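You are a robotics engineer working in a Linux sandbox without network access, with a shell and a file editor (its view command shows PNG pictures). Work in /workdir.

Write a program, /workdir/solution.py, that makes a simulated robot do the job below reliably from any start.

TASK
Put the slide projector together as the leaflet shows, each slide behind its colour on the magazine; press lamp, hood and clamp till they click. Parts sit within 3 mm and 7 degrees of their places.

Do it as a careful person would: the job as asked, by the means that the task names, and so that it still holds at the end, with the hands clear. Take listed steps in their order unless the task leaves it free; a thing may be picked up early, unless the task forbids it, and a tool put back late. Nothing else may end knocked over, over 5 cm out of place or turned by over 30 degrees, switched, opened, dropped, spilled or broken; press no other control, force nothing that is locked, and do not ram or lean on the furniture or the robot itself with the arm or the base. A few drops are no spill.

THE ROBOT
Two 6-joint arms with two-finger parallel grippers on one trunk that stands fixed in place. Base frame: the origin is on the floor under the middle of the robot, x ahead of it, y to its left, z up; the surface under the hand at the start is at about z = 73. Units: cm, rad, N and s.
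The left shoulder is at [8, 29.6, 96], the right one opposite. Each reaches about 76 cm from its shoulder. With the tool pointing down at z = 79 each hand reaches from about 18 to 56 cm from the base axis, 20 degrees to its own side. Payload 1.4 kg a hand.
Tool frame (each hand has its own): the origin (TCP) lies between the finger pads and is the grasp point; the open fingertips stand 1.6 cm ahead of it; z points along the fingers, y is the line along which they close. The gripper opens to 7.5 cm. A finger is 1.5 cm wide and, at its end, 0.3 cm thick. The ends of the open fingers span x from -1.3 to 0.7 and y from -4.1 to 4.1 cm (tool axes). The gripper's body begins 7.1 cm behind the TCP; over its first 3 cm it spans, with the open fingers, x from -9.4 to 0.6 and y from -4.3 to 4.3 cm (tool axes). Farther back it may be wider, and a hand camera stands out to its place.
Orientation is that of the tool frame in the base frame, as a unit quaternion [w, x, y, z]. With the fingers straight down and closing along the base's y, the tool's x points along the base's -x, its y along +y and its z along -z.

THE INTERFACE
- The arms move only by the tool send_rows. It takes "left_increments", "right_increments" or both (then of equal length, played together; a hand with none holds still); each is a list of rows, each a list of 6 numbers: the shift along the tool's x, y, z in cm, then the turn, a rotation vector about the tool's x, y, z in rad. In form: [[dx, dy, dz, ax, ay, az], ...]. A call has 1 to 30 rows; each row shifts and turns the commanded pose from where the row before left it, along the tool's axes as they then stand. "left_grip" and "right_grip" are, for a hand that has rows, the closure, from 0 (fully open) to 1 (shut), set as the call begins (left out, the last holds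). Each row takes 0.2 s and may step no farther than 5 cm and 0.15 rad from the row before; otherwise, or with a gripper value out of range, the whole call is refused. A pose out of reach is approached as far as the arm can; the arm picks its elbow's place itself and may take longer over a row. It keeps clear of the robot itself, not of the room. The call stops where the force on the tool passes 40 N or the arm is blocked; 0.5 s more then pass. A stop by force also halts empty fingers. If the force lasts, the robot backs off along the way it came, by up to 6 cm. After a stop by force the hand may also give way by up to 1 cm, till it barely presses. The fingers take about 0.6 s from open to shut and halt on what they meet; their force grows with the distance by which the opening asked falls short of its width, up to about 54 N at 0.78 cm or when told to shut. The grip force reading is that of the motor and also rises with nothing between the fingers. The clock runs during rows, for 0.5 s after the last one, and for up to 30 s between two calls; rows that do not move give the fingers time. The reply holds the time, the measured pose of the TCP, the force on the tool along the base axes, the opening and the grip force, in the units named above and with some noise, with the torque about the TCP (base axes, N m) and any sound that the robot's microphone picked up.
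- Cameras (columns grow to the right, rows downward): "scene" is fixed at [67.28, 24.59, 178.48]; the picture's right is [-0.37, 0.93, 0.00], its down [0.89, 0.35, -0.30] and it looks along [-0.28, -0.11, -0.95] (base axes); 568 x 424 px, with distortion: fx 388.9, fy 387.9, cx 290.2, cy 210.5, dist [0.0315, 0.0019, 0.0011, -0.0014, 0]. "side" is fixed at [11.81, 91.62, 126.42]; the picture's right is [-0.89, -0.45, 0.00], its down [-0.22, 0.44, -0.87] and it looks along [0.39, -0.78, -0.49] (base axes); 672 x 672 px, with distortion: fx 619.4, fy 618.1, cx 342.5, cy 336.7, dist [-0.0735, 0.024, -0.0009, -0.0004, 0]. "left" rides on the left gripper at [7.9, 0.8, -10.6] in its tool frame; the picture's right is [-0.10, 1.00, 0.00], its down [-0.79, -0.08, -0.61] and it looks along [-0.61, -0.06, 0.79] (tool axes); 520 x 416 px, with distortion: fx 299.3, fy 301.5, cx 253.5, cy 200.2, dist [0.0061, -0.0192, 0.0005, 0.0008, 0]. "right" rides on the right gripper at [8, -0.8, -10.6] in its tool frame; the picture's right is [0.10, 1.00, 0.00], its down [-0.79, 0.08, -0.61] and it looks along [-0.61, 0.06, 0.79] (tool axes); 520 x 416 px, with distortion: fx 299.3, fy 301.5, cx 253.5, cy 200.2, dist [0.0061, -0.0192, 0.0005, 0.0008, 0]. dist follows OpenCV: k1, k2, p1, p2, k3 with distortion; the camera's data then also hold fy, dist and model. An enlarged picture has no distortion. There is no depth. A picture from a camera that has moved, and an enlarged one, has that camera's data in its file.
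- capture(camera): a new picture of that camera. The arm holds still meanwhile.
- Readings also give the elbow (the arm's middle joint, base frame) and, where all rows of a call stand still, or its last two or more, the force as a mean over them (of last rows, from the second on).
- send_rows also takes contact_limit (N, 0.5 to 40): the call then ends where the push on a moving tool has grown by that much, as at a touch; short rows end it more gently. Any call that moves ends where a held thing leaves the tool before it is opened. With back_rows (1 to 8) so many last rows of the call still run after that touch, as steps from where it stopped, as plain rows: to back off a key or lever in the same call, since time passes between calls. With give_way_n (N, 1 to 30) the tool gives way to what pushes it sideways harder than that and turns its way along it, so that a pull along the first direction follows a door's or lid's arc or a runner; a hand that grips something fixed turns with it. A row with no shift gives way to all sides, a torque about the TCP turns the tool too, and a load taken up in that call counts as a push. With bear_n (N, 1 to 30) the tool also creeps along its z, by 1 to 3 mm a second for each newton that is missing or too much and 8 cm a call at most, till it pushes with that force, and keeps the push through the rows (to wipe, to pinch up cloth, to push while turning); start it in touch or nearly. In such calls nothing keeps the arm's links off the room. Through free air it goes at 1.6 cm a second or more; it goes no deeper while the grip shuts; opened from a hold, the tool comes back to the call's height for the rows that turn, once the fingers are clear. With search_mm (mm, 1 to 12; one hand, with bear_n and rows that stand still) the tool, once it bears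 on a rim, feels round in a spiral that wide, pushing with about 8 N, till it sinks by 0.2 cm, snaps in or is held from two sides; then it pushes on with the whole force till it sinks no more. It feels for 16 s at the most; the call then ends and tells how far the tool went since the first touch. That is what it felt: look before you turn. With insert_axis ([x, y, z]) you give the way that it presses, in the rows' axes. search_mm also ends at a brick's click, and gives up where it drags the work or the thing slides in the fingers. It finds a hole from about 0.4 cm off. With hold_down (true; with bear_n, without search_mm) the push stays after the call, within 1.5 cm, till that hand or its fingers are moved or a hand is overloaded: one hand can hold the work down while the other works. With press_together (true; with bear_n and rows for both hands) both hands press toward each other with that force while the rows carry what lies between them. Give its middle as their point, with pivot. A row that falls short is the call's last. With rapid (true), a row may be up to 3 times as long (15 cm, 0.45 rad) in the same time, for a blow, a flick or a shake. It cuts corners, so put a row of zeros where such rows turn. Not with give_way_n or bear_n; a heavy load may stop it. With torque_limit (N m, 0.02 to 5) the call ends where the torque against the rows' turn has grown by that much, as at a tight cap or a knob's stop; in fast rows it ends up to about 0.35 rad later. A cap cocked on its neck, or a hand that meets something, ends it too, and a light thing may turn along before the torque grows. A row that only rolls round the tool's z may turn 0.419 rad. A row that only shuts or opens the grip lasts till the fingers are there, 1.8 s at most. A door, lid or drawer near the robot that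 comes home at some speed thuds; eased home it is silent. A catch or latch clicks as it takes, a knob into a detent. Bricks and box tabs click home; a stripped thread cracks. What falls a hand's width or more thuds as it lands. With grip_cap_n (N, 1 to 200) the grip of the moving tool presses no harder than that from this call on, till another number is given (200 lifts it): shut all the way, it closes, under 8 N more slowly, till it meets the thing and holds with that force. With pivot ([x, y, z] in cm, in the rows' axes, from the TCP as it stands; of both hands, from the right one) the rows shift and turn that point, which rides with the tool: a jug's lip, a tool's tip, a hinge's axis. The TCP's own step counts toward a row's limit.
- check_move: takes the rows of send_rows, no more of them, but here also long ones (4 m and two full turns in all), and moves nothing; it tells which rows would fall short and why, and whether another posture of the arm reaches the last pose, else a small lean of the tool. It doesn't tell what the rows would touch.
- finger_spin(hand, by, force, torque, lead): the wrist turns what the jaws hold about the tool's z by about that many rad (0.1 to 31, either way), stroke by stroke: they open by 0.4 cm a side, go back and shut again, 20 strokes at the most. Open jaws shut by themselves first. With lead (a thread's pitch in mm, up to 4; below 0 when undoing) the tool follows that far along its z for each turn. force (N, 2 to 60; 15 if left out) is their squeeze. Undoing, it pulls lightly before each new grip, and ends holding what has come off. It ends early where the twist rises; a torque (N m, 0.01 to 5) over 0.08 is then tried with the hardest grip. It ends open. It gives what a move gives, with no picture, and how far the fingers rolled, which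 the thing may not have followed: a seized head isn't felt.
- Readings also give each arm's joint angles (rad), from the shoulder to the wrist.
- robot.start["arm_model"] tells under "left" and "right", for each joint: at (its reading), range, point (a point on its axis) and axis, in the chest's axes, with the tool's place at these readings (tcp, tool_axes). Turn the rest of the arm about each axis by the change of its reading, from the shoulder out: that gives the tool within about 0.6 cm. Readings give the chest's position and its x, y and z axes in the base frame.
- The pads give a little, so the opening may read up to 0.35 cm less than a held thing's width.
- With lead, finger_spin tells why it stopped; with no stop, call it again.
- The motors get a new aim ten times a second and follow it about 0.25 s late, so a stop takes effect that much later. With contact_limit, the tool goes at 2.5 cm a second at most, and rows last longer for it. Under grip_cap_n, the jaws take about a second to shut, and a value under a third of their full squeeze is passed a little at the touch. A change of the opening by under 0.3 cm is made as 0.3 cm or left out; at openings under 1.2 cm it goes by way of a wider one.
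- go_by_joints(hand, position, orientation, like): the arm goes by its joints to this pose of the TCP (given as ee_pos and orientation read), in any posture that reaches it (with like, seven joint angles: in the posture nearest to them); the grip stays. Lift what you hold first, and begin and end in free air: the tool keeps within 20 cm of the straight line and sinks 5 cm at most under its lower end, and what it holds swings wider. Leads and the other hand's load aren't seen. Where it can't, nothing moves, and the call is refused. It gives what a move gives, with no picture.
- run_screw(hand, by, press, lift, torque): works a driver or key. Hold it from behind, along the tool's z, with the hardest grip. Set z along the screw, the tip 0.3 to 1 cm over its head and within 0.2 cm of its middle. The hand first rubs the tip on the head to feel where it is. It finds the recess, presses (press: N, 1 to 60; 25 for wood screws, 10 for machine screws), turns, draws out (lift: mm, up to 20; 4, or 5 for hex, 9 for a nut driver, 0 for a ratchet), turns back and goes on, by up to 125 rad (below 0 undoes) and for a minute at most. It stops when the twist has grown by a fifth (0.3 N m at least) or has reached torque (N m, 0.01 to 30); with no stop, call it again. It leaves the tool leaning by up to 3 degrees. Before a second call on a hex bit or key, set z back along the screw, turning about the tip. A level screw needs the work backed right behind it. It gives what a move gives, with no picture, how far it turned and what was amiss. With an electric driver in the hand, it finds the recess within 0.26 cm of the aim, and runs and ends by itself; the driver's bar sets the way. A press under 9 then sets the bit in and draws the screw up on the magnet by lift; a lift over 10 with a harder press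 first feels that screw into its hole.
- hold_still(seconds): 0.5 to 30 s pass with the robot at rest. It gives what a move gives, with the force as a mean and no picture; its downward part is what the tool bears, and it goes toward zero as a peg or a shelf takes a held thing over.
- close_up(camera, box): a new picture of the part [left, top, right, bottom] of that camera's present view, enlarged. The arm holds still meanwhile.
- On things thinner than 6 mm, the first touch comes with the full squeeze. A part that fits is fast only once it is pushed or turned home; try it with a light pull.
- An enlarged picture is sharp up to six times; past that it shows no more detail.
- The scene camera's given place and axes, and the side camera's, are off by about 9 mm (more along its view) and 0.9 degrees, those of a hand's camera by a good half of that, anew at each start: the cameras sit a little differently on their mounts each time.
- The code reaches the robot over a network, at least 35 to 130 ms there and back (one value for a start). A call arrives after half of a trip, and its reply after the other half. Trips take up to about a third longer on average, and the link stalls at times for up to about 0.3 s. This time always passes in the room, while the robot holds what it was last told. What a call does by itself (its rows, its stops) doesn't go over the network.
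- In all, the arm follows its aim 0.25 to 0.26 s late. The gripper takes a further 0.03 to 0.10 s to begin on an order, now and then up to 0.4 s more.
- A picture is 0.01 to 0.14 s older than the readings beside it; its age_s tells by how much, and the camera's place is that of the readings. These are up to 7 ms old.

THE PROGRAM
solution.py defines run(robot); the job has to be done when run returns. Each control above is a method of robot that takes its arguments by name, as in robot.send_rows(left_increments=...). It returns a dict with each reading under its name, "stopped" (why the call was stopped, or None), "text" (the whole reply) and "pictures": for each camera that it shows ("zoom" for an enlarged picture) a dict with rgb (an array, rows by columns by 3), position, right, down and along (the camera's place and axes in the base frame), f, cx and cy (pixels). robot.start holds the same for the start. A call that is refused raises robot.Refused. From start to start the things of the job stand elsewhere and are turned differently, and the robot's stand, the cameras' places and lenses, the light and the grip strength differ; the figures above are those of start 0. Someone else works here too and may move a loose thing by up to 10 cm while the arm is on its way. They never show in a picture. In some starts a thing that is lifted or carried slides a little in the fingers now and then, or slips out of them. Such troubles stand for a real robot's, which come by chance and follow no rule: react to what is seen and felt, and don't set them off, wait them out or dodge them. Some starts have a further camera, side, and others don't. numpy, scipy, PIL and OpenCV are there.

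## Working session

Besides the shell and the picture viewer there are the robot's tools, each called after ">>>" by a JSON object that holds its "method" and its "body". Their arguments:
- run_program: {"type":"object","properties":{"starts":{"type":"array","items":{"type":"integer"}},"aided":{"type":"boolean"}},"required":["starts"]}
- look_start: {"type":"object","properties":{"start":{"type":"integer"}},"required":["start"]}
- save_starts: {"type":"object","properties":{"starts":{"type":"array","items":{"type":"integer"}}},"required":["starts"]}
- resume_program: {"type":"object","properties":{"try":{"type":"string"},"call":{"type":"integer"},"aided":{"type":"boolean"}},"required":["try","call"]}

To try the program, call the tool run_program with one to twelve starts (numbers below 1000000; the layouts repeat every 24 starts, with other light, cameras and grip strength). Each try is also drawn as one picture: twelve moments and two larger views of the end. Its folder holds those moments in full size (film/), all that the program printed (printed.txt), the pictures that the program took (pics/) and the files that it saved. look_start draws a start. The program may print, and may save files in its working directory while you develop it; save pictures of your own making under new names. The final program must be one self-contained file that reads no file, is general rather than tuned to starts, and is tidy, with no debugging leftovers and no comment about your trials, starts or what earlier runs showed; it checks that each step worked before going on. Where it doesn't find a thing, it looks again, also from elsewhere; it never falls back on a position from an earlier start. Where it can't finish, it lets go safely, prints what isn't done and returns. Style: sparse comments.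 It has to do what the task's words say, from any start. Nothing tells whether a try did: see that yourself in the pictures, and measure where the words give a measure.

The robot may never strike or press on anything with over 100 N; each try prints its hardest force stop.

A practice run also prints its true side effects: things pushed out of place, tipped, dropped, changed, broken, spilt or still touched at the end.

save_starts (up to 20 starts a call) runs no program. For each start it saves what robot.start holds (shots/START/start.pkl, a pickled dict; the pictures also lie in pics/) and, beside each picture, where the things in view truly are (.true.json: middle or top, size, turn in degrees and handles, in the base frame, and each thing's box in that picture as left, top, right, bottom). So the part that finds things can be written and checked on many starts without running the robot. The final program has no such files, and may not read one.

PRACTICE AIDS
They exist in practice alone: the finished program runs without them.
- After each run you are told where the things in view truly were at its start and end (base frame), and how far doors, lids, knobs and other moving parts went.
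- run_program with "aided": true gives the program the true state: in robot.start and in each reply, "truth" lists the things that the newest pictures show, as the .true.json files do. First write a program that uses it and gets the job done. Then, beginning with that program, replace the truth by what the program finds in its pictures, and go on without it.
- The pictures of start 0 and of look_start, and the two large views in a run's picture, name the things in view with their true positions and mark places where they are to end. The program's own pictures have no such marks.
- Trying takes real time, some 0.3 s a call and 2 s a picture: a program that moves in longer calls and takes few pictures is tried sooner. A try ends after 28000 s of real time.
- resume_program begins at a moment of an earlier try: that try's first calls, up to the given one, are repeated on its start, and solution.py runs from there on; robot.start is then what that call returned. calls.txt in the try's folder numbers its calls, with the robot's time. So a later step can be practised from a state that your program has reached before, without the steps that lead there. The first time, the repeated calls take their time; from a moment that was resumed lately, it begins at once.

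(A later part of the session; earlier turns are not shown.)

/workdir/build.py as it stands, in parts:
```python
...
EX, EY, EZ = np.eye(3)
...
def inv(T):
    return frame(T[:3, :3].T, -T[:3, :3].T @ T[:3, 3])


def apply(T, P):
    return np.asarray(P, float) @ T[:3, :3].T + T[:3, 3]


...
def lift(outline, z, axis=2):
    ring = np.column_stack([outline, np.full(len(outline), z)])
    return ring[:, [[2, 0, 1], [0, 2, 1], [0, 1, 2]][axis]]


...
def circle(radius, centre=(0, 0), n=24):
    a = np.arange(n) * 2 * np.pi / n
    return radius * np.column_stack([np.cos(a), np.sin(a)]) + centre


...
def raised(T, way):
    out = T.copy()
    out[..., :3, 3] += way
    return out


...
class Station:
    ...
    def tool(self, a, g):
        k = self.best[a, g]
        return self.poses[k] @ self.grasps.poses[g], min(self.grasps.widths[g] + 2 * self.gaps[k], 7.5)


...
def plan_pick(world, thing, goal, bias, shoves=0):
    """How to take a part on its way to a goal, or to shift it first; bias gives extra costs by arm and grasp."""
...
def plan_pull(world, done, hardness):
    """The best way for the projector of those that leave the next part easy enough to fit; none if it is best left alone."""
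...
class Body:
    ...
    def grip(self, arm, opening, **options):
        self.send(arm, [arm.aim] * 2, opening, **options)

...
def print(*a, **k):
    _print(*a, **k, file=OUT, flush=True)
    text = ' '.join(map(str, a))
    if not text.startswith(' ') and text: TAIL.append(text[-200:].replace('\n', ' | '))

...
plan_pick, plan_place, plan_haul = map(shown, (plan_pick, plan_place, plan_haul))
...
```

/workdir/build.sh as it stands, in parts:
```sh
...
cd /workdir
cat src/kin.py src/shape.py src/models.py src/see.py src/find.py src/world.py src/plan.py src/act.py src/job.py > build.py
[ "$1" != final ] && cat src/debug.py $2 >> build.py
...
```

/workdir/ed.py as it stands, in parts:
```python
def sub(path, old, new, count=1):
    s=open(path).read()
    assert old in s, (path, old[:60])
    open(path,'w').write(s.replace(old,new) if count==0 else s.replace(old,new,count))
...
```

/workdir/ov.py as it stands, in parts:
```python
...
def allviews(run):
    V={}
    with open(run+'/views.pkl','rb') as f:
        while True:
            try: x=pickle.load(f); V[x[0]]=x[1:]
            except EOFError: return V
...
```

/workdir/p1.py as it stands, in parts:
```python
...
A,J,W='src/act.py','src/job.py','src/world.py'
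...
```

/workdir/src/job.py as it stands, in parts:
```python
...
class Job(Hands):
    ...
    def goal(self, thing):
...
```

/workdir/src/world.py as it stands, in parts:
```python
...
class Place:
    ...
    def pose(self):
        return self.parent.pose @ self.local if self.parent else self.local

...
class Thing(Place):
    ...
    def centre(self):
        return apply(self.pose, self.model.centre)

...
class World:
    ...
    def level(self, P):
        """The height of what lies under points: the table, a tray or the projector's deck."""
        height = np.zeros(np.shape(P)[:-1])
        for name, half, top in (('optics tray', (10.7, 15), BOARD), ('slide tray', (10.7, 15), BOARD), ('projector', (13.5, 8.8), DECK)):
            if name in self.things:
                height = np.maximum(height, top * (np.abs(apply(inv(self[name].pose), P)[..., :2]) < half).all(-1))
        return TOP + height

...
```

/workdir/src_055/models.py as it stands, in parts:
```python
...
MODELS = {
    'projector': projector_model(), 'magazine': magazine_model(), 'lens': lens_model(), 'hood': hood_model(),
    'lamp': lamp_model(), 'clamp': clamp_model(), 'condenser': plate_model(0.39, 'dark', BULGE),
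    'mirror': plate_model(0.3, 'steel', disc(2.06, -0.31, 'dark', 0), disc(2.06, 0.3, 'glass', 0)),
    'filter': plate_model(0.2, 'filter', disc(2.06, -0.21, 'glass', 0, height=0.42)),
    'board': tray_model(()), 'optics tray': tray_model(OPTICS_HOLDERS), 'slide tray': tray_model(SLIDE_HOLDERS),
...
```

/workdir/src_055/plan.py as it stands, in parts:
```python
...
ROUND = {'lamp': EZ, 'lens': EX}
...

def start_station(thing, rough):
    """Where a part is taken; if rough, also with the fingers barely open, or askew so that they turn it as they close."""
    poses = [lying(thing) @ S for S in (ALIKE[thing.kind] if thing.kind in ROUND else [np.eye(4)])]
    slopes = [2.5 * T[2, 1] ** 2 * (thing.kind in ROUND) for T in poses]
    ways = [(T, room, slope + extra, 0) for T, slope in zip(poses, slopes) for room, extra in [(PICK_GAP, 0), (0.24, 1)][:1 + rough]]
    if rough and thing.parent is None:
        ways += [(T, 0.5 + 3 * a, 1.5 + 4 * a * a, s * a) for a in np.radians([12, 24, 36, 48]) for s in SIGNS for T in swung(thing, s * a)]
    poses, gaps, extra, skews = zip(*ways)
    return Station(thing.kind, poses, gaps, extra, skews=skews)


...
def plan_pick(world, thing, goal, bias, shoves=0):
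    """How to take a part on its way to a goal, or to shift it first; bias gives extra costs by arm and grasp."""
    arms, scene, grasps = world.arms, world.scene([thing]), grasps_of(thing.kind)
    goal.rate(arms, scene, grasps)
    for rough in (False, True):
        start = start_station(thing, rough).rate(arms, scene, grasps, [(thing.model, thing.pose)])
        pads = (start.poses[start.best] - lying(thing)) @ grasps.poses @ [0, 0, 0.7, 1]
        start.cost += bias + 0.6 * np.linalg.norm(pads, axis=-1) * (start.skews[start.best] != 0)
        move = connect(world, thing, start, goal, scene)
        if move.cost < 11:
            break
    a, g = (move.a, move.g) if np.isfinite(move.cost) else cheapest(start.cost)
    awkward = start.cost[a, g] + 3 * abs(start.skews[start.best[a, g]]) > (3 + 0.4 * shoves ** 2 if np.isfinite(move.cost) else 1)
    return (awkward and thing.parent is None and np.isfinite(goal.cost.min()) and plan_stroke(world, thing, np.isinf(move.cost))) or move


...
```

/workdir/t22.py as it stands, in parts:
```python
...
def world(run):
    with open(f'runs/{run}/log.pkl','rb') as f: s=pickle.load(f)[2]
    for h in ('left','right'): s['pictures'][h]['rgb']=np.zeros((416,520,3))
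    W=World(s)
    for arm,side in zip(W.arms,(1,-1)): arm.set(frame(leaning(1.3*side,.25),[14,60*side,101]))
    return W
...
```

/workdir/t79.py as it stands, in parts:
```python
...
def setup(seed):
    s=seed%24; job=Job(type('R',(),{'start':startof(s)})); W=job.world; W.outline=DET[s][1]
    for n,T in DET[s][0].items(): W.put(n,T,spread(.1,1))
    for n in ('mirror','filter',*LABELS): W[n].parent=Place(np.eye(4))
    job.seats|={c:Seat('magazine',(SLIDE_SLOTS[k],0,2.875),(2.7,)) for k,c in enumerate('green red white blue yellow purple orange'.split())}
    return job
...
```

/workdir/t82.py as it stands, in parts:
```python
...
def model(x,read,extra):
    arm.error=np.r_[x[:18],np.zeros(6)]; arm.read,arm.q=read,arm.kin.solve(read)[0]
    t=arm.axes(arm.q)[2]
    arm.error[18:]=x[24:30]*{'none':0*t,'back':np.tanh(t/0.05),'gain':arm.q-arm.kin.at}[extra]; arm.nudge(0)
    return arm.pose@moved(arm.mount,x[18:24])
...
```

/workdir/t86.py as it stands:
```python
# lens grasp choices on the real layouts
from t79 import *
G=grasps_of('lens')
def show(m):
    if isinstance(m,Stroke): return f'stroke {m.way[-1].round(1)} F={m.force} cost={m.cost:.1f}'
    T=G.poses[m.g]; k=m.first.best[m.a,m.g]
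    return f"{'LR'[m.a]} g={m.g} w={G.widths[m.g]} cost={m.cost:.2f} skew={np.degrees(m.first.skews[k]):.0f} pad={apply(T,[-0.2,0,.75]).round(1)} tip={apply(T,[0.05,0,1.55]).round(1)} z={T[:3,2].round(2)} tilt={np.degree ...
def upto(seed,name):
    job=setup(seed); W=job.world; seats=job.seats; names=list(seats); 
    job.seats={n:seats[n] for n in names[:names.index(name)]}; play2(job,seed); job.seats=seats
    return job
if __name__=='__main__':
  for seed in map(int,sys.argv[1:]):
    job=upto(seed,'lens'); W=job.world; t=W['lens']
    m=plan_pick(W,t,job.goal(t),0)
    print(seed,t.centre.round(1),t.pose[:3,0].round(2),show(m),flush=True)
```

```bash
cd /workdir && export OMP_NUM_THREADS=1 OPENBLAS_NUM_THREADS=1 && cat > t88.py <<'E'
from t86 import *
def show2(m):
    if isinstance(m,Stroke): return f'stroke {m.way[-1].round(1)} F={m.force} cost={m.cost:.1f}'
    G=m.first.grasps; T=G.poses[m.g]; k=m.first.best[m.a,m.g]; P=m.first.tool(m.a,m.g)[0]
    return f"{'LR'[m.a]} g={m.g} w={G.widths[m.g]} cost={m.cost:.2f} skew={np.degrees(m.first.skews[k]):.0f} tip={apply(T,[0.05,0,1.55]).round(1)} tilt={np.degrees(np.arccos(-P[2,2])):.0f} twist={np.degrees(np.arcsin(P[2,1])):.0f} direct={m.second.holder is not None}"
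for seed in map(int,sys.argv[1:]):
    for name in ('lamp','lens'):
        job=upto(seed,name); W=job.world; t=W[name]
        if name=='lens':
            if seed%24==18: t.local=raised(t.local,0.4*EZ)
            if abs(t.pose[1,0])>0.995: continue
        elif abs(t.pose[2,2])>0.9: continue
        if name=='lamp':
            step=plan_pull(W,job.done,lambda: plan_pick(W,t,job.goal(t),0).cost)
            if step is not None: W['projector'].local=raised(W['projector'].local,step)
        print(seed,name,t.centre.round(1),show2(plan_pick(W,t,job.goal(t),0)),flush=True)
E
(python t88.py 0 1 2 3 4 5 6 7 8 9 10 11 > v/t88a.txt &) ; python t88.py 12 13 14 15 16 17 18 19 20 21 22 23 > v/t88b.txt; sleep 15; cat v/t88a.txt v/t88b.txt > v/t88_old.txt; cat v/t88_old.txt
```

```text
0 lamp [61.6 29.6 74.2] L g=438 w=2.2 cost=5.61 skew=0 tip=[-0.4  0.   2.8] tilt=21 twist=-0 direct=False
1 lamp [48.3 29.7 74.7] L g=300 w=2.2 cost=1.45 skew=0 tip=[0.7 0.  4.1] tilt=47 twist=10 direct=True
1 lens [58.4 -4.  74.9] R g=196 w=3.82 cost=0.93 skew=0 tip=[-0.7  0.  -0.4] tilt=30 twist=0 direct=True
2 lamp [29.8  4.7 74.3] R g=96 w=2.2 cost=3.83 skew=0 tip=[0.8 0.  3.4] tilt=3 twist=-0 direct=False
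3 lamp [47.4 30.4 74.7] L g=1 w=2.2 cost=4.59 skew=0 tip=[0.8 0.  2.4] tilt=1 twist=-0 direct=False
3 lens [59.1 -5.  75. ] R g=196 w=3.82 cost=1.22 skew=0 tip=[-0.7  0.  -0.4] tilt=29 twist=-0 direct=True
4 lamp [49.6 25.  74.8] L g=97 w=2.2 cost=4.60 skew=0 tip=[0.8 0.  3. ] tilt=2 twist=-0 direct=False
4 lens [ 66.7 -13.3  75.6] R g=315 w=4.36 cost=2.21 skew=0 tip=[ 2.4  0.  -0.8] tilt=37 twist=20 direct=True
5 lamp [56.  27.  74.9] L g=95 w=2.2 cost=5.01 skew=0 tip=[0.8 0.  2.5] tilt=8 twist=-0 direct=False
6 lamp [58.  24.7 74.9] L g=486 w=2.2 cost=4.66 skew=0 tip=[0.4 0.  3. ] tilt=25 twist=-0 direct=False
7 lamp [50.  29.4 75.1] L g=291 w=2.2 cost=4.62 skew=0 tip=[0.8 0.  4.1] tilt=8 twist=0 direct=False
8 lamp [36.3 13.6 74.3] L g=105 w=2.2 cost=1.09 skew=0 tip=[0.6 0.  2.6] tilt=32 twist=-0 direct=True
9 lamp [52.  35.5 74.9] L g=682 w=2.2 cost=2.56 skew=0 tip=[0.4 0.  4.2] tilt=37 twist=10 direct=True
10 lamp [52.1 35.3 74.8] L g=392 w=2.2 cost=5.65 skew=0 tip=[0.4 0.  2.4] tilt=27 twist=0 direct=False
10 lens [ 62.4 -10.4  75.9] R g=315 w=4.36 cost=1.66 skew=0 tip=[ 2.4  0.  -0.8] tilt=38 twist=0 direct=True
11 lamp [50.4 22.3 75.1] L g=50 w=2.2 cost=4.64 skew=0 tip=[-0.8  0.   2.5] tilt=6 twist=-0 direct=False
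12 lamp [47.  27.4 74.7] L g=536 w=2.2 cost=5.59 skew=0 tip=[-0.4  0.   3.4] tilt=26 twist=10 direct=False
12 lens [57.8 -8.3 75.1] L g=394 w=4.36 cost=3.55 skew=0 tip=[ 2.9  0.  -0.4] tilt=43 twist=-30 direct=True
13 lamp [58.4 14.3 74.3] L g=530 w=2.2 cost=4.83 skew=0 tip=[-0.4  0.   3.3] tilt=11 twist=10 direct=False
13 lens [ 64.4 -10.   75.3] R g=151 w=3.82 cost=2.01 skew=0 tip=[-0.8  0.  -0.4] tilt=32 twist=10 direct=True
14 lamp [46.4 21.6 75.1] L g=421 w=2.2 cost=3.43 skew=0 tip=[-0.3  0.   2.3] tilt=58 twist=40 direct=True
14 lens [ 65.  -17.9  76.1] R g=63 w=3.82 cost=6.94 skew=0 tip=[-0.7  0.   0.8] tilt=33 twist=-10 direct=False
15 lamp [40.7 25.9 74.7] L g=96 w=2.2 cost=4.26 skew=0 tip=[0.8 0.  3.4] tilt=0 twist=-0 direct=False
15 lens [ 53.4 -11.7  75.2] L g=186 w=3.82 cost=1.91 skew=0 tip=[-0.3  0.  -0.4] tilt=38 twist=-0 direct=True
16 lamp [58.  15.4 74.1] L g=575 w=2.2 cost=4.72 skew=0 tip=[0.4 0.  3.3] tilt=14 twist=-10 direct=False
17 lamp [35.5 27.2 74. ] L g=0 w=2.2 cost=4.05 skew=0 tip=[0.8 0.  2.8] tilt=1 twist=-0 direct=False
18 lamp [52.2 35.2 74.7] L g=522 w=2.2 cost=2.48 skew=0 tip=[-0.4  0.   3. ] tilt=25 twist=-10 direct=True
18 lens [67.4 -3.8 76. ] R g=407 w=4.36 cost=3.42 skew=0 tip=[ 2.5  0.  -0.4] tilt=44 twist=40 direct=True
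19 lamp [51.9 19.1 74. ] L g=890 w=6.0 cost=6.36 skew=0 tip=[-0.4 -0.1  3. ] tilt=3 twist=-2 direct=False
20 lamp [57.1 16.  74.1] L g=51 w=2.2 cost=4.75 skew=0 tip=[-0.8  0.   3. ] tilt=9 twist=0 direct=False
21 lamp [54.2 24.  75.3] L g=442 w=2.2 cost=8.22 skew=0 tip=[-0.4  0.   2.9] tilt=37 twist=10 direct=False
22 lamp [51.5 25.7 74.6] L g=793 w=6.0 cost=5.60 skew=0 tip=[-0.8 -0.2  3. ] tilt=2 twist=-2 direct=False
22 lens [77.7 -7.5 75.2] stroke [-1.4 -7.9  0. ] F=3.5 cost=11.4
```

```bash
cd /workdir && export OMP_NUM_THREADS=1 OPENBLAS_NUM_THREADS=1 && for d in runs/04[0-9]_* runs/05[0,2,3,5,7]_* runs/060_*; do s=${d##*start}; l=$((s%24)); if [ $l = 12 -o $l = 14 ]; then echo "$d ($l): $(grep -E '^the .*(lamp|lens)' $d/printed.txt | tr '\n' ';' | cut -c1-200)"; fi; done
python - <<'E'
from ed import sub
sub('src/plan.py',"""    slopes = [2.5 * T[2, 1] ** 2 * (thing.kind in ROUND) for T in poses]
""","""    # Fingers that close along a slope roll a loose round part out of their grip.
    slopes = [(2.5 * T[2, 1] ** 2 + 25 * T[2, 1] ** 4 * (thing.parent is None)) * (thing.kind in ROUND) for T in poses]
""")
E
(python t88.py 4 12 14 > v/t88a.txt &) ; python t88.py 18 42 22  > v/t88b.txt; sleep 10; cat v/t88a.txt v/t88b.txt
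```

```text
runs/040_start158 (14): 
runs/047_start1094 (14): 
runs/048_start14 (14): 
runs/049_start180 (12): 
runs/052_start204 (12): the clamp is not where it was;
runs/052_start206 (14): 
runs/055_start228 (12): 
runs/055_start230 (14): 
4 lamp [49.6 25.  74.8] L g=97 w=2.2 cost=4.60 skew=0 tip=[0.8 0.  3. ] tilt=2 twist=-0 direct=False
4 lens [ 66.7 -13.3  75.6] R g=315 w=4.36 cost=2.25 skew=0 tip=[ 2.4  0.  -0.8] tilt=33 twist=10 direct=True
12 lamp [47.  27.4 74.7] L g=536 w=2.2 cost=5.61 skew=0 tip=[-0.4  0.   3.4] tilt=26 twist=10 direct=False
12 lens [57.8 -8.3 75.1] R g=80 w=3.82 cost=4.51 skew=0 tip=[ 0.1  0.  -0.8] tilt=27 twist=10 direct=False
14 lamp [46.4 21.6 75.1] L g=145 w=2.2 cost=4.38 skew=0 tip=[-0.8  0.   3.4] tilt=10 twist=10 direct=False
14 lens [ 65.  -17.9  76.1] R g=63 w=3.82 cost=6.97 skew=0 tip=[-0.7  0.   0.8] tilt=33 twist=-10 direct=False
18 lamp [52.2 35.2 74.7] L g=522 w=2.2 cost=2.51 skew=0 tip=[-0.4  0.   3. ] tilt=25 twist=-10 direct=True
18 lens [67.4 -3.8 76. ] R g=407 w=4.36 cost=7.68 skew=0 tip=[ 2.5  0.  -0.4] tilt=44 twist=40 direct=True
42 lamp [52.2 35.2 74.7] L g=522 w=2.2 cost=2.51 skew=0 tip=[-0.4  0.   3. ] tilt=25 twist=-10 direct=True
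42 lens [67.4 -3.8 76. ] L g=317 w=4.36 cost=7.58 skew=0 tip=[ 2.3  0.  -0.7] tilt=47 twist=20 direct=False
22 lamp [51.5 25.7 74.6] L g=793 w=6.0 cost=5.60 skew=0 tip=[-0.8 -0.2  3. ] tilt=2 twist=-2 direct=False
22 lens [77.7 -7.5 75.2] stroke [-1.4 -7.9  0. ] F=3.5 cost=11.4
```

```bash
cd /workdir && export OMP_NUM_THREADS=1 OPENBLAS_NUM_THREADS=1 && cp src_055/plan.py src/plan.py && grep -n "start_station" src/*.py *.py | grep -v "^solution\|^build" | cut -c1-140; python - <<'E'
from ed import sub
sub('src/plan.py',"""def start_station(thing, rough):
""","""def start_station(world, thing, rough):
""")
sub('src/plan.py',"""    slopes = [2.5 * T[2, 1] ** 2 * (thing.kind in ROUND) for T in poses]
""","""    # Fingers that close along a slope roll a round part away, all the more if it can roll off an edge.
    on_edge = thing.parent is None and np.ptp(world.level(thing.centre + lift(circle(1.0, n=8), 0))) > 0
    slopes = [(2.5 + 15 * on_edge) * T[2, 1] ** 2 * (thing.kind in ROUND) for T in poses]
""")
sub('src/plan.py',"start_station(thing, rough).rate","start_station(world, thing, rough).rate")
E
(python t88.py 0 1 2 3 4 5 6 7 8 9 10 11 42 > v/t88a.txt &) ; python t88.py 12 13 14 15 16 17 18 19 20 21 22 23 > v/t88b.txt; sleep 25; cat v/t88a.txt v/t88b.txt > v/t88_new.txt; diff v/t88_old.txt v/t88_new.txt; cat resume.py; cat d4.py
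```

```text
src/plan.py:235:def start_station(thing, rough):
src/plan.py:463:        start = start_station(thing, rough).rate(arms, scene, grasps, [(thing.model, thing.pose)])
t16.py:13:    sc=W.scene([t]); g=grasps_of(t.kind); goal.rate(W.arms,sc,g); st=start_station(t,True).rate(W.arms,sc,g,[(t.model,t.pose)])
t23.py:10:goal.rate(W.arms,sc,g); st=start_station(t,True).rate(W.arms,sc,g,[(t.model,t.pose)])
t25.py:8:            g=grasps_of(t.kind); c=(start_station(t,False).rate(W.arms,W.scene([t]),g,[(t.model,t.pose)]).cost+g.costs).min()
t26.py:16:        st=start_station(t,rough).rate(W.arms,sc,g,[(t.model,t.pose)]); a,k=cheapest(st.cost); print('  start',rough,round(st.cost
t28.py:9:st=start_station(t,False).rate(W.arms,sc,g,[(t.model,t.pose)])
t59.py:10:st=start_station(t,False).rate(W.arms,sc,g,[(t.model,t.pose)]); print('start',st.cost.min(1),np.isfinite(st.cost).sum(1))
t74.py:13:    goal=job.goal(t).rate(arms,scene,G); start=start_station(t,True).rate(arms,scene,G,[(t.model,t.pose)])
t87.py:5:    st=start_station(t,rough).rate(W.arms,scene,G,[(t.model,t.pose)])
2c2
< 1 lamp [48.3 29.7 74.7] L g=300 w=2.2 cost=1.45 skew=0 tip=[0.7 0.  4.1] tilt=47 twist=10 direct=True
---
> 1 lamp [48.3 29.7 74.7] L g=684 w=2.2 cost=1.50 skew=0 tip=[0.3 0.  4.2] tilt=46 twist=0 direct=True
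16a17,18
> 42 lamp [52.2 35.2 74.7] L g=522 w=2.2 cost=2.48 skew=0 tip=[-0.4  0.   3. ] tilt=25 twist=-10 direct=True
> 42 lens [67.4 -3.8 76. ] R g=407 w=4.36 cost=3.71 skew=0 tip=[ 2.5  0.  -0.4] tilt=44 twist=40 direct=True
21,22c23,24
< 14 lamp [46.4 21.6 75.1] L g=421 w=2.2 cost=3.43 skew=0 tip=[-0.3  0.   2.3] tilt=58 twist=40 direct=True
< 14 lens [ 65.  -17.9  76.1] R g=63 w=3.82 cost=6.94 skew=0 tip=[-0.7  0.   0.8] tilt=33 twist=-10 direct=False
---
> 14 lamp [46.4 21.6 75.1] L g=388 w=2.2 cost=4.55 skew=0 tip=[0.4 0.  2.5] tilt=16 twist=0 direct=False
> 14 lens [ 65.  -17.9  76.1] R g=132 w=3.82 cost=7.04 skew=0 tip=[-1.9  0.  -0.3] tilt=47 twist=0 direct=False
# python resume.py RUN n [bodyfile]: builds a dev solution that goes on from call n of RUN with the beliefs of that moment; the body defines go(self)
import sys, os, pickle, base64, zlib, subprocess, numpy as np
def dump(job):
    W = job.world; key = {W.overhead: 'overhead', **{a: a.side for a in W.arms}, **{a.camera: a.side + ' cam' for a in W.arms}, **{t: t.name for t in W.things.values()}}
    return dict(cov=W.filter.cov, blocks={key[o]: k for o, k in W.filter.blocks.items() if o in key}, overhead=W.overhead.local, outline=W.outline, looks=W.looks,
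                arms=[dict(error=a.error, aim=a.aim, rests=a.rests, width=a.width, read=a.read, opening=a.opening, cam=a.camera.local) for a in W.arms],
                things=[(t.name, t.local, key.get(t.parent), t.seen) for t in W.things.values()], done=job.done, clicked=job.clicked, pulls=job.pulls)
LOAD = '''
def load_state(job, S):
    W = job.world; W.filter.cov, W.overhead.local, W.outline, W.looks = S['cov'], S['overhead'], S['outline'], S['looks']
    for a, d in zip(W.arms, S['arms']):
        a.error, a.aim, a.rests, a.width, a.opening, a.camera.local = d['error'], d['aim'], d['rests'], d['width'], d['opening'], d['cam']; a.set(d['read'])
    W.things = {n: Thing(n, T) for n, T, _, _ in S['things']}
    key = {'overhead': W.overhead, **{a.side: a for a in W.arms}, **{a.side + ' cam': a.camera for a in W.arms}, **W.things}
    for n, _, p, s in S['things']: W[n].parent, W[n].seen = key.get(p), s
    W.filter.blocks = {key[n]: k for n, k in S['blocks'].items()}
    job.done, job.clicked, job.pulls = set(S['done']), S['clicked'], S['pulls']
    return job
'''
def state(run, n):
    f = f'/workdir/runs/{run}/state{n}.pkl'
    if not os.path.exists(f):
        from replay import replay
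        from dev import loadlog
        ns, job = replay(f'/workdir/runs/{run}', n); S = dump(job); S['start'] = loadlog(f'/workdir/runs/{run}')[0][2]
        for c, p in S['start']['pictures'].items(): p['rgb'] = np.zeros(job.robot.start['pictures'][c]['rgb'].shape, np.uint8)
        pickle.dump(S, open(f, 'wb'))
    return pickle.load(open(f, 'rb'))
def job_at(run, n, ns):
    S = state(run, n); exec(LOAD, ns)
    return ns['load_state'](ns['Job'](type('R', (), {'start': S['start']})), S)
if __name__ == '__main__':
    run, n = sys.argv[1], int(sys.argv[2]); S = state(run, n)
    body = open(sys.argv[3]).read() if len(sys.argv) > 3 else 'def go(self):\n    self.fit_parts()\n'
    open('x.py', 'w').write(f'''
import base64, zlib
S = pickle.loads(zlib.decompress(base64.b64decode({base64.b64encode(zlib.compress(pickle.dumps(S)))!r})))
{LOAD}
{body}
_init = Job.__init__
def init(self, robot):
    robot.start = S['start']; robot.last = {{'clock': 0}}; _init(self, robot); load_state(self, S)
Job.__init__, Job.assemble = init, go
''')
    subprocess.run(['./build.sh', 'dev', 'x.py'])

def go(self):
    self.done = set(UNDER_HOOD)
    self.locate('projector')
    w = self.world
    for name in UNDER_HOOD:
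        if name in w.things: w.forget(w[name])
        w.put(name, w['projector'].pose @ SEATS[name].pose, spread(0.05, 1), w['projector'])
    for arm in self.arms:
        self.get_bearings(arm)
    self.seats = {n: SEATS[n] for n in [*UNDER_HOOD, 'hood']}
    self.fit_parts()
Job.assemble = go
TRIES = 6
_move = Body.move
def move(self, arm, poses, *a, **k):
    _move(self, arm, poses, *a, **k)
    if k.get('steady'): print('    steady off', (arm.pose - poses[-1])[:3, 3].round(2), 'spare,free', np.round(arm.solve(poses[-1])[1:], 2), 'dq', np.degrees(arm.q - arm.solve(poses[-1])[0]).round(2))
Body.move = move
_run2 = run
def run(robot):
    robot.start['pictures'] = {c: robot.capture(camera=c)['pictures'][c] for c in ('left', 'right', 'scene')}
    _run2(robot)
```

```bash
cd /workdir && export OMP_NUM_THREADS=1 OPENBLAS_NUM_THREADS=1 && python - <<'E'
from ed import sub
sub('src/plan.py',"""    on_edge = thing.parent is None and np.ptp(world.level(thing.centre + lift(circle(1.0, n=8), 0))) > 0
    slopes = [(2.5 + 15 * on_edge) * T[2, 1] ** 2 * (thing.kind in ROUND) for T in poses]
""","""    falls = lambda y: thing.parent is None and world.level(thing.centre + 2.5 * np.sign(y[2]) * y) < world.level(thing.centre)
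    slopes = [(2.5 + 15 * falls(T[:3, 1])) * T[2, 1] ** 2 * (thing.kind in ROUND) for T in poses]
""")
E
(python t88.py 1 4 9 10 42 > v/t88a.txt &) ; python t88.py 12 14 18 21 > v/t88b.txt; sleep 25; cat v/t88a.txt v/t88b.txt
```

```text
1 lamp [48.3 29.7 74.7] L g=300 w=2.2 cost=1.45 skew=0 tip=[0.7 0.  4.1] tilt=47 twist=10 direct=True
1 lens [58.4 -4.  74.9] R g=196 w=3.82 cost=0.93 skew=0 tip=[-0.7  0.  -0.4] tilt=30 twist=0 direct=True
4 lamp [49.6 25.  74.8] L g=97 w=2.2 cost=4.60 skew=0 tip=[0.8 0.  3. ] tilt=2 twist=-0 direct=False
4 lens [ 66.7 -13.3  75.6] R g=315 w=4.36 cost=2.67 skew=0 tip=[ 2.4  0.  -0.8] tilt=33 twist=10 direct=True
9 lamp [52.  35.5 74.9] L g=682 w=2.2 cost=2.56 skew=0 tip=[0.4 0.  4.2] tilt=37 twist=10 direct=True
10 lamp [52.1 35.3 74.8] L g=392 w=2.2 cost=5.65 skew=0 tip=[0.4 0.  2.4] tilt=27 twist=0 direct=False
10 lens [ 62.4 -10.4  75.9] R g=315 w=4.36 cost=1.66 skew=0 tip=[ 2.4  0.  -0.8] tilt=38 twist=0 direct=True
42 lamp [52.2 35.2 74.7] L g=522 w=2.2 cost=2.48 skew=0 tip=[-0.4  0.   3. ] tilt=25 twist=-10 direct=True
42 lens [67.4 -3.8 76. ] R g=407 w=4.36 cost=3.71 skew=0 tip=[ 2.5  0.  -0.4] tilt=44 twist=40 direct=True
12 lamp [47.  27.4 74.7] L g=536 w=2.2 cost=5.59 skew=0 tip=[-0.4  0.   3.4] tilt=26 twist=10 direct=False
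12 lens [57.8 -8.3 75.1] L g=394 w=4.36 cost=3.55 skew=0 tip=[ 2.9  0.  -0.4] tilt=43 twist=-30 direct=True
14 lamp [46.4 21.6 75.1] L g=421 w=2.2 cost=3.43 skew=0 tip=[-0.3  0.   2.3] tilt=58 twist=40 direct=True
14 lens [ 65.  -17.9  76.1] R g=63 w=3.82 cost=6.94 skew=0 tip=[-0.7  0.   0.8] tilt=33 twist=-10 direct=False
18 lamp [52.2 35.2 74.7] L g=522 w=2.2 cost=2.48 skew=0 tip=[-0.4  0.   3. ] tilt=25 twist=-10 direct=True
18 lens [67.4 -3.8 76. ] R g=407 w=4.36 cost=3.42 skew=0 tip=[ 2.5  0.  -0.4] tilt=44 twist=40 direct=True
21 lamp [54.2 24.  75.3] L g=442 w=2.2 cost=8.22 skew=0 tip=[-0.4  0.   2.9] tilt=37 twist=10 direct=False
```

```bash
cd /workdir && export OMP_NUM_THREADS=1 OPENBLAS_NUM_THREADS=1 && sed -n 100,112p src/models.py | cut -c1-200; python - <<'E'
from t79 import *
job=setup(18); W=job.world; t=W['lens']; print(apply(inv(W['slide tray'].pose),t.centre), W.level(t.centre), W['slide tray'].pose.round(2))
import pickle
from ov import allviews
V=allviews('runs/060_start282'); pose,things,arms=V[286]
print(apply(things['lens'],MODELS['lens'].centre), apply(inv(things['slide tray']),apply(things['lens'],MODELS['lens'].centre)), things['lens'][:3,0], (inv(things['slide tray'])@things['lens'])[:3,0])
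E
```

```text
def plate_model(half, paint, *windows):
    return Model([box(-half, half, -2.5, 2.5, -2.5, 2.5, paint), *windows])


def tray_model(holders):
    out = [prism(rectangle(-10.74, 10.74, -15, 15, 1.0, 6), 0, BOARD, 'wood')]
    for x, half in holders:
        out += slot(x, HOLDER_Y, half, BOARD, 2.15, 'wood', 0.01)
    if holders is OPTICS_HOLDERS:
        return Model(out + [disc(1.45, BOARD, 'wood', 2, RING, 1.3), disc(0.95, 2.1, 'glass', 2, RING)])
    return Model(out + (cradle(*LENS_REST, BOARD, 1.4, 3.3, 'wood') if holders else []))


[-9.247 13.281  2.864] 73.8 [[ -0.1    1.     0.    53.21]
 [ -1.    -0.1   -0.   -11.67]
 [ -0.    -0.     1.    72.77]
 [  0.     0.     0.     1.  ]]
[67.369 -3.815 75.941] [-9.169 13.313  2.934] [-0.415  0.91   0.003] [-0.864 -0.503  0.004]
```

```bash
cd /workdir && export OMP_NUM_THREADS=1 OPENBLAS_NUM_THREADS=1 && python - <<'E'
from ed import sub
sub('src/plan.py',"thing.centre + 2.5 * np.sign(y[2]) * y","thing.centre + thing.model.radius * np.sign(y[2]) * y")
E
(python t88.py 1 4 9 10 42 66 > v/t88a.txt &) ; python t88.py 12 14 18 21 90 > v/t88b.txt; sleep 25; cat v/t88a.txt v/t88b.txt
```

```text
1 lamp [48.3 29.7 74.7] L g=300 w=2.2 cost=1.45 skew=0 tip=[0.7 0.  4.1] tilt=47 twist=10 direct=True
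1 lens [58.4 -4.  74.9] R g=196 w=3.82 cost=0.93 skew=0 tip=[-0.7  0.  -0.4] tilt=30 twist=0 direct=True
4 lamp [49.6 25.  74.8] L g=97 w=2.2 cost=4.60 skew=0 tip=[0.8 0.  3. ] tilt=2 twist=-0 direct=False
4 lens [ 66.7 -13.3  75.6] R g=315 w=4.36 cost=2.67 skew=0 tip=[ 2.4  0.  -0.8] tilt=33 twist=10 direct=True
9 lamp [52.  35.5 74.9] L g=682 w=2.2 cost=2.56 skew=0 tip=[0.4 0.  4.2] tilt=37 twist=10 direct=True
10 lamp [52.1 35.3 74.8] L g=392 w=2.2 cost=5.65 skew=0 tip=[0.4 0.  2.4] tilt=27 twist=0 direct=False
10 lens [ 62.4 -10.4  75.9] R g=315 w=4.36 cost=1.66 skew=0 tip=[ 2.4  0.  -0.8] tilt=38 twist=0 direct=True
42 lamp [52.2 35.2 74.7] L g=522 w=2.2 cost=2.48 skew=0 tip=[-0.4  0.   3. ] tilt=25 twist=-10 direct=True
42 lens [67.4 -3.8 76. ] L g=415 w=4.36 cost=8.23 skew=0 tip=[ 2.3  0.  -0.3] tilt=52 twist=10 direct=False
66 lamp [52.2 35.2 74.7] L g=522 w=2.2 cost=2.48 skew=0 tip=[-0.4  0.   3. ] tilt=25 twist=-10 direct=True
66 lens [67.4 -3.8 76. ] L g=415 w=4.36 cost=7.91 skew=0 tip=[ 2.3  0.  -0.3] tilt=52 twist=10 direct=False
12 lamp [47.  27.4 74.7] L g=536 w=2.2 cost=5.59 skew=0 tip=[-0.4  0.   3.4] tilt=26 twist=10 direct=False
12 lens [57.8 -8.3 75.1] L g=394 w=4.36 cost=3.55 skew=0 tip=[ 2.9  0.  -0.4] tilt=43 twist=-30 direct=True
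14 lamp [46.4 21.6 75.1] L g=421 w=2.2 cost=3.43 skew=0 tip=[-0.3  0.   2.3] tilt=58 twist=40 direct=True
14 lens [ 65.  -17.9  76.1] R g=63 w=3.82 cost=6.94 skew=0 tip=[-0.7  0.   0.8] tilt=33 twist=-10 direct=False
18 lamp [52.2 35.2 74.7] L g=522 w=2.2 cost=2.48 skew=0 tip=[-0.4  0.   3. ] tilt=25 twist=-10 direct=True
18 lens [67.4 -3.8 76. ] L g=415 w=4.36 cost=8.05 skew=0 tip=[ 2.3  0.  -0.3] tilt=52 twist=10 direct=False
21 lamp [54.2 24.  75.3] L g=442 w=2.2 cost=8.22 skew=0 tip=[-0.4  0.   2.9] tilt=37 twist=10 direct=False
90 lamp [52.2 35.2 74.7] L g=522 w=2.2 cost=2.48 skew=0 tip=[-0.4  0.   3. ] tilt=25 twist=-10 direct=True
90 lens [67.4 -3.8 76. ] L g=415 w=4.36 cost=8.12 skew=0 tip=[ 2.3  0.  -0.3] tilt=52 twist=10 direct=False
```

```bash
cd /workdir && diff src_055/plan.py src/plan.py; cp -r src src_061 && ./build.sh dev
```

```text
235c235
< def start_station(thing, rough):
---
> def start_station(world, thing, rough):
238c238,240
<     slopes = [2.5 * T[2, 1] ** 2 * (thing.kind in ROUND) for T in poses]
---
>     # Fingers that close along a slope roll a round part away, all the more if it can roll off an edge.
>     falls = lambda y: thing.parent is None and world.level(thing.centre + thing.model.radius * np.sign(y[2]) * y) < world.level(thing.centre)
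>     slopes = [(2.5 + 15 * falls(T[:3, 1])) * T[2, 1] ** 2 * (thing.kind in ROUND) for T in poses]
463c465
<         start = start_station(thing, rough).rate(arms, scene, grasps, [(thing.model, thing.pose)])
---
>         start = start_station(world, thing, rough).rate(arms, scene, grasps, [(thing.model, thing.pose)])
2830 solution.py
```

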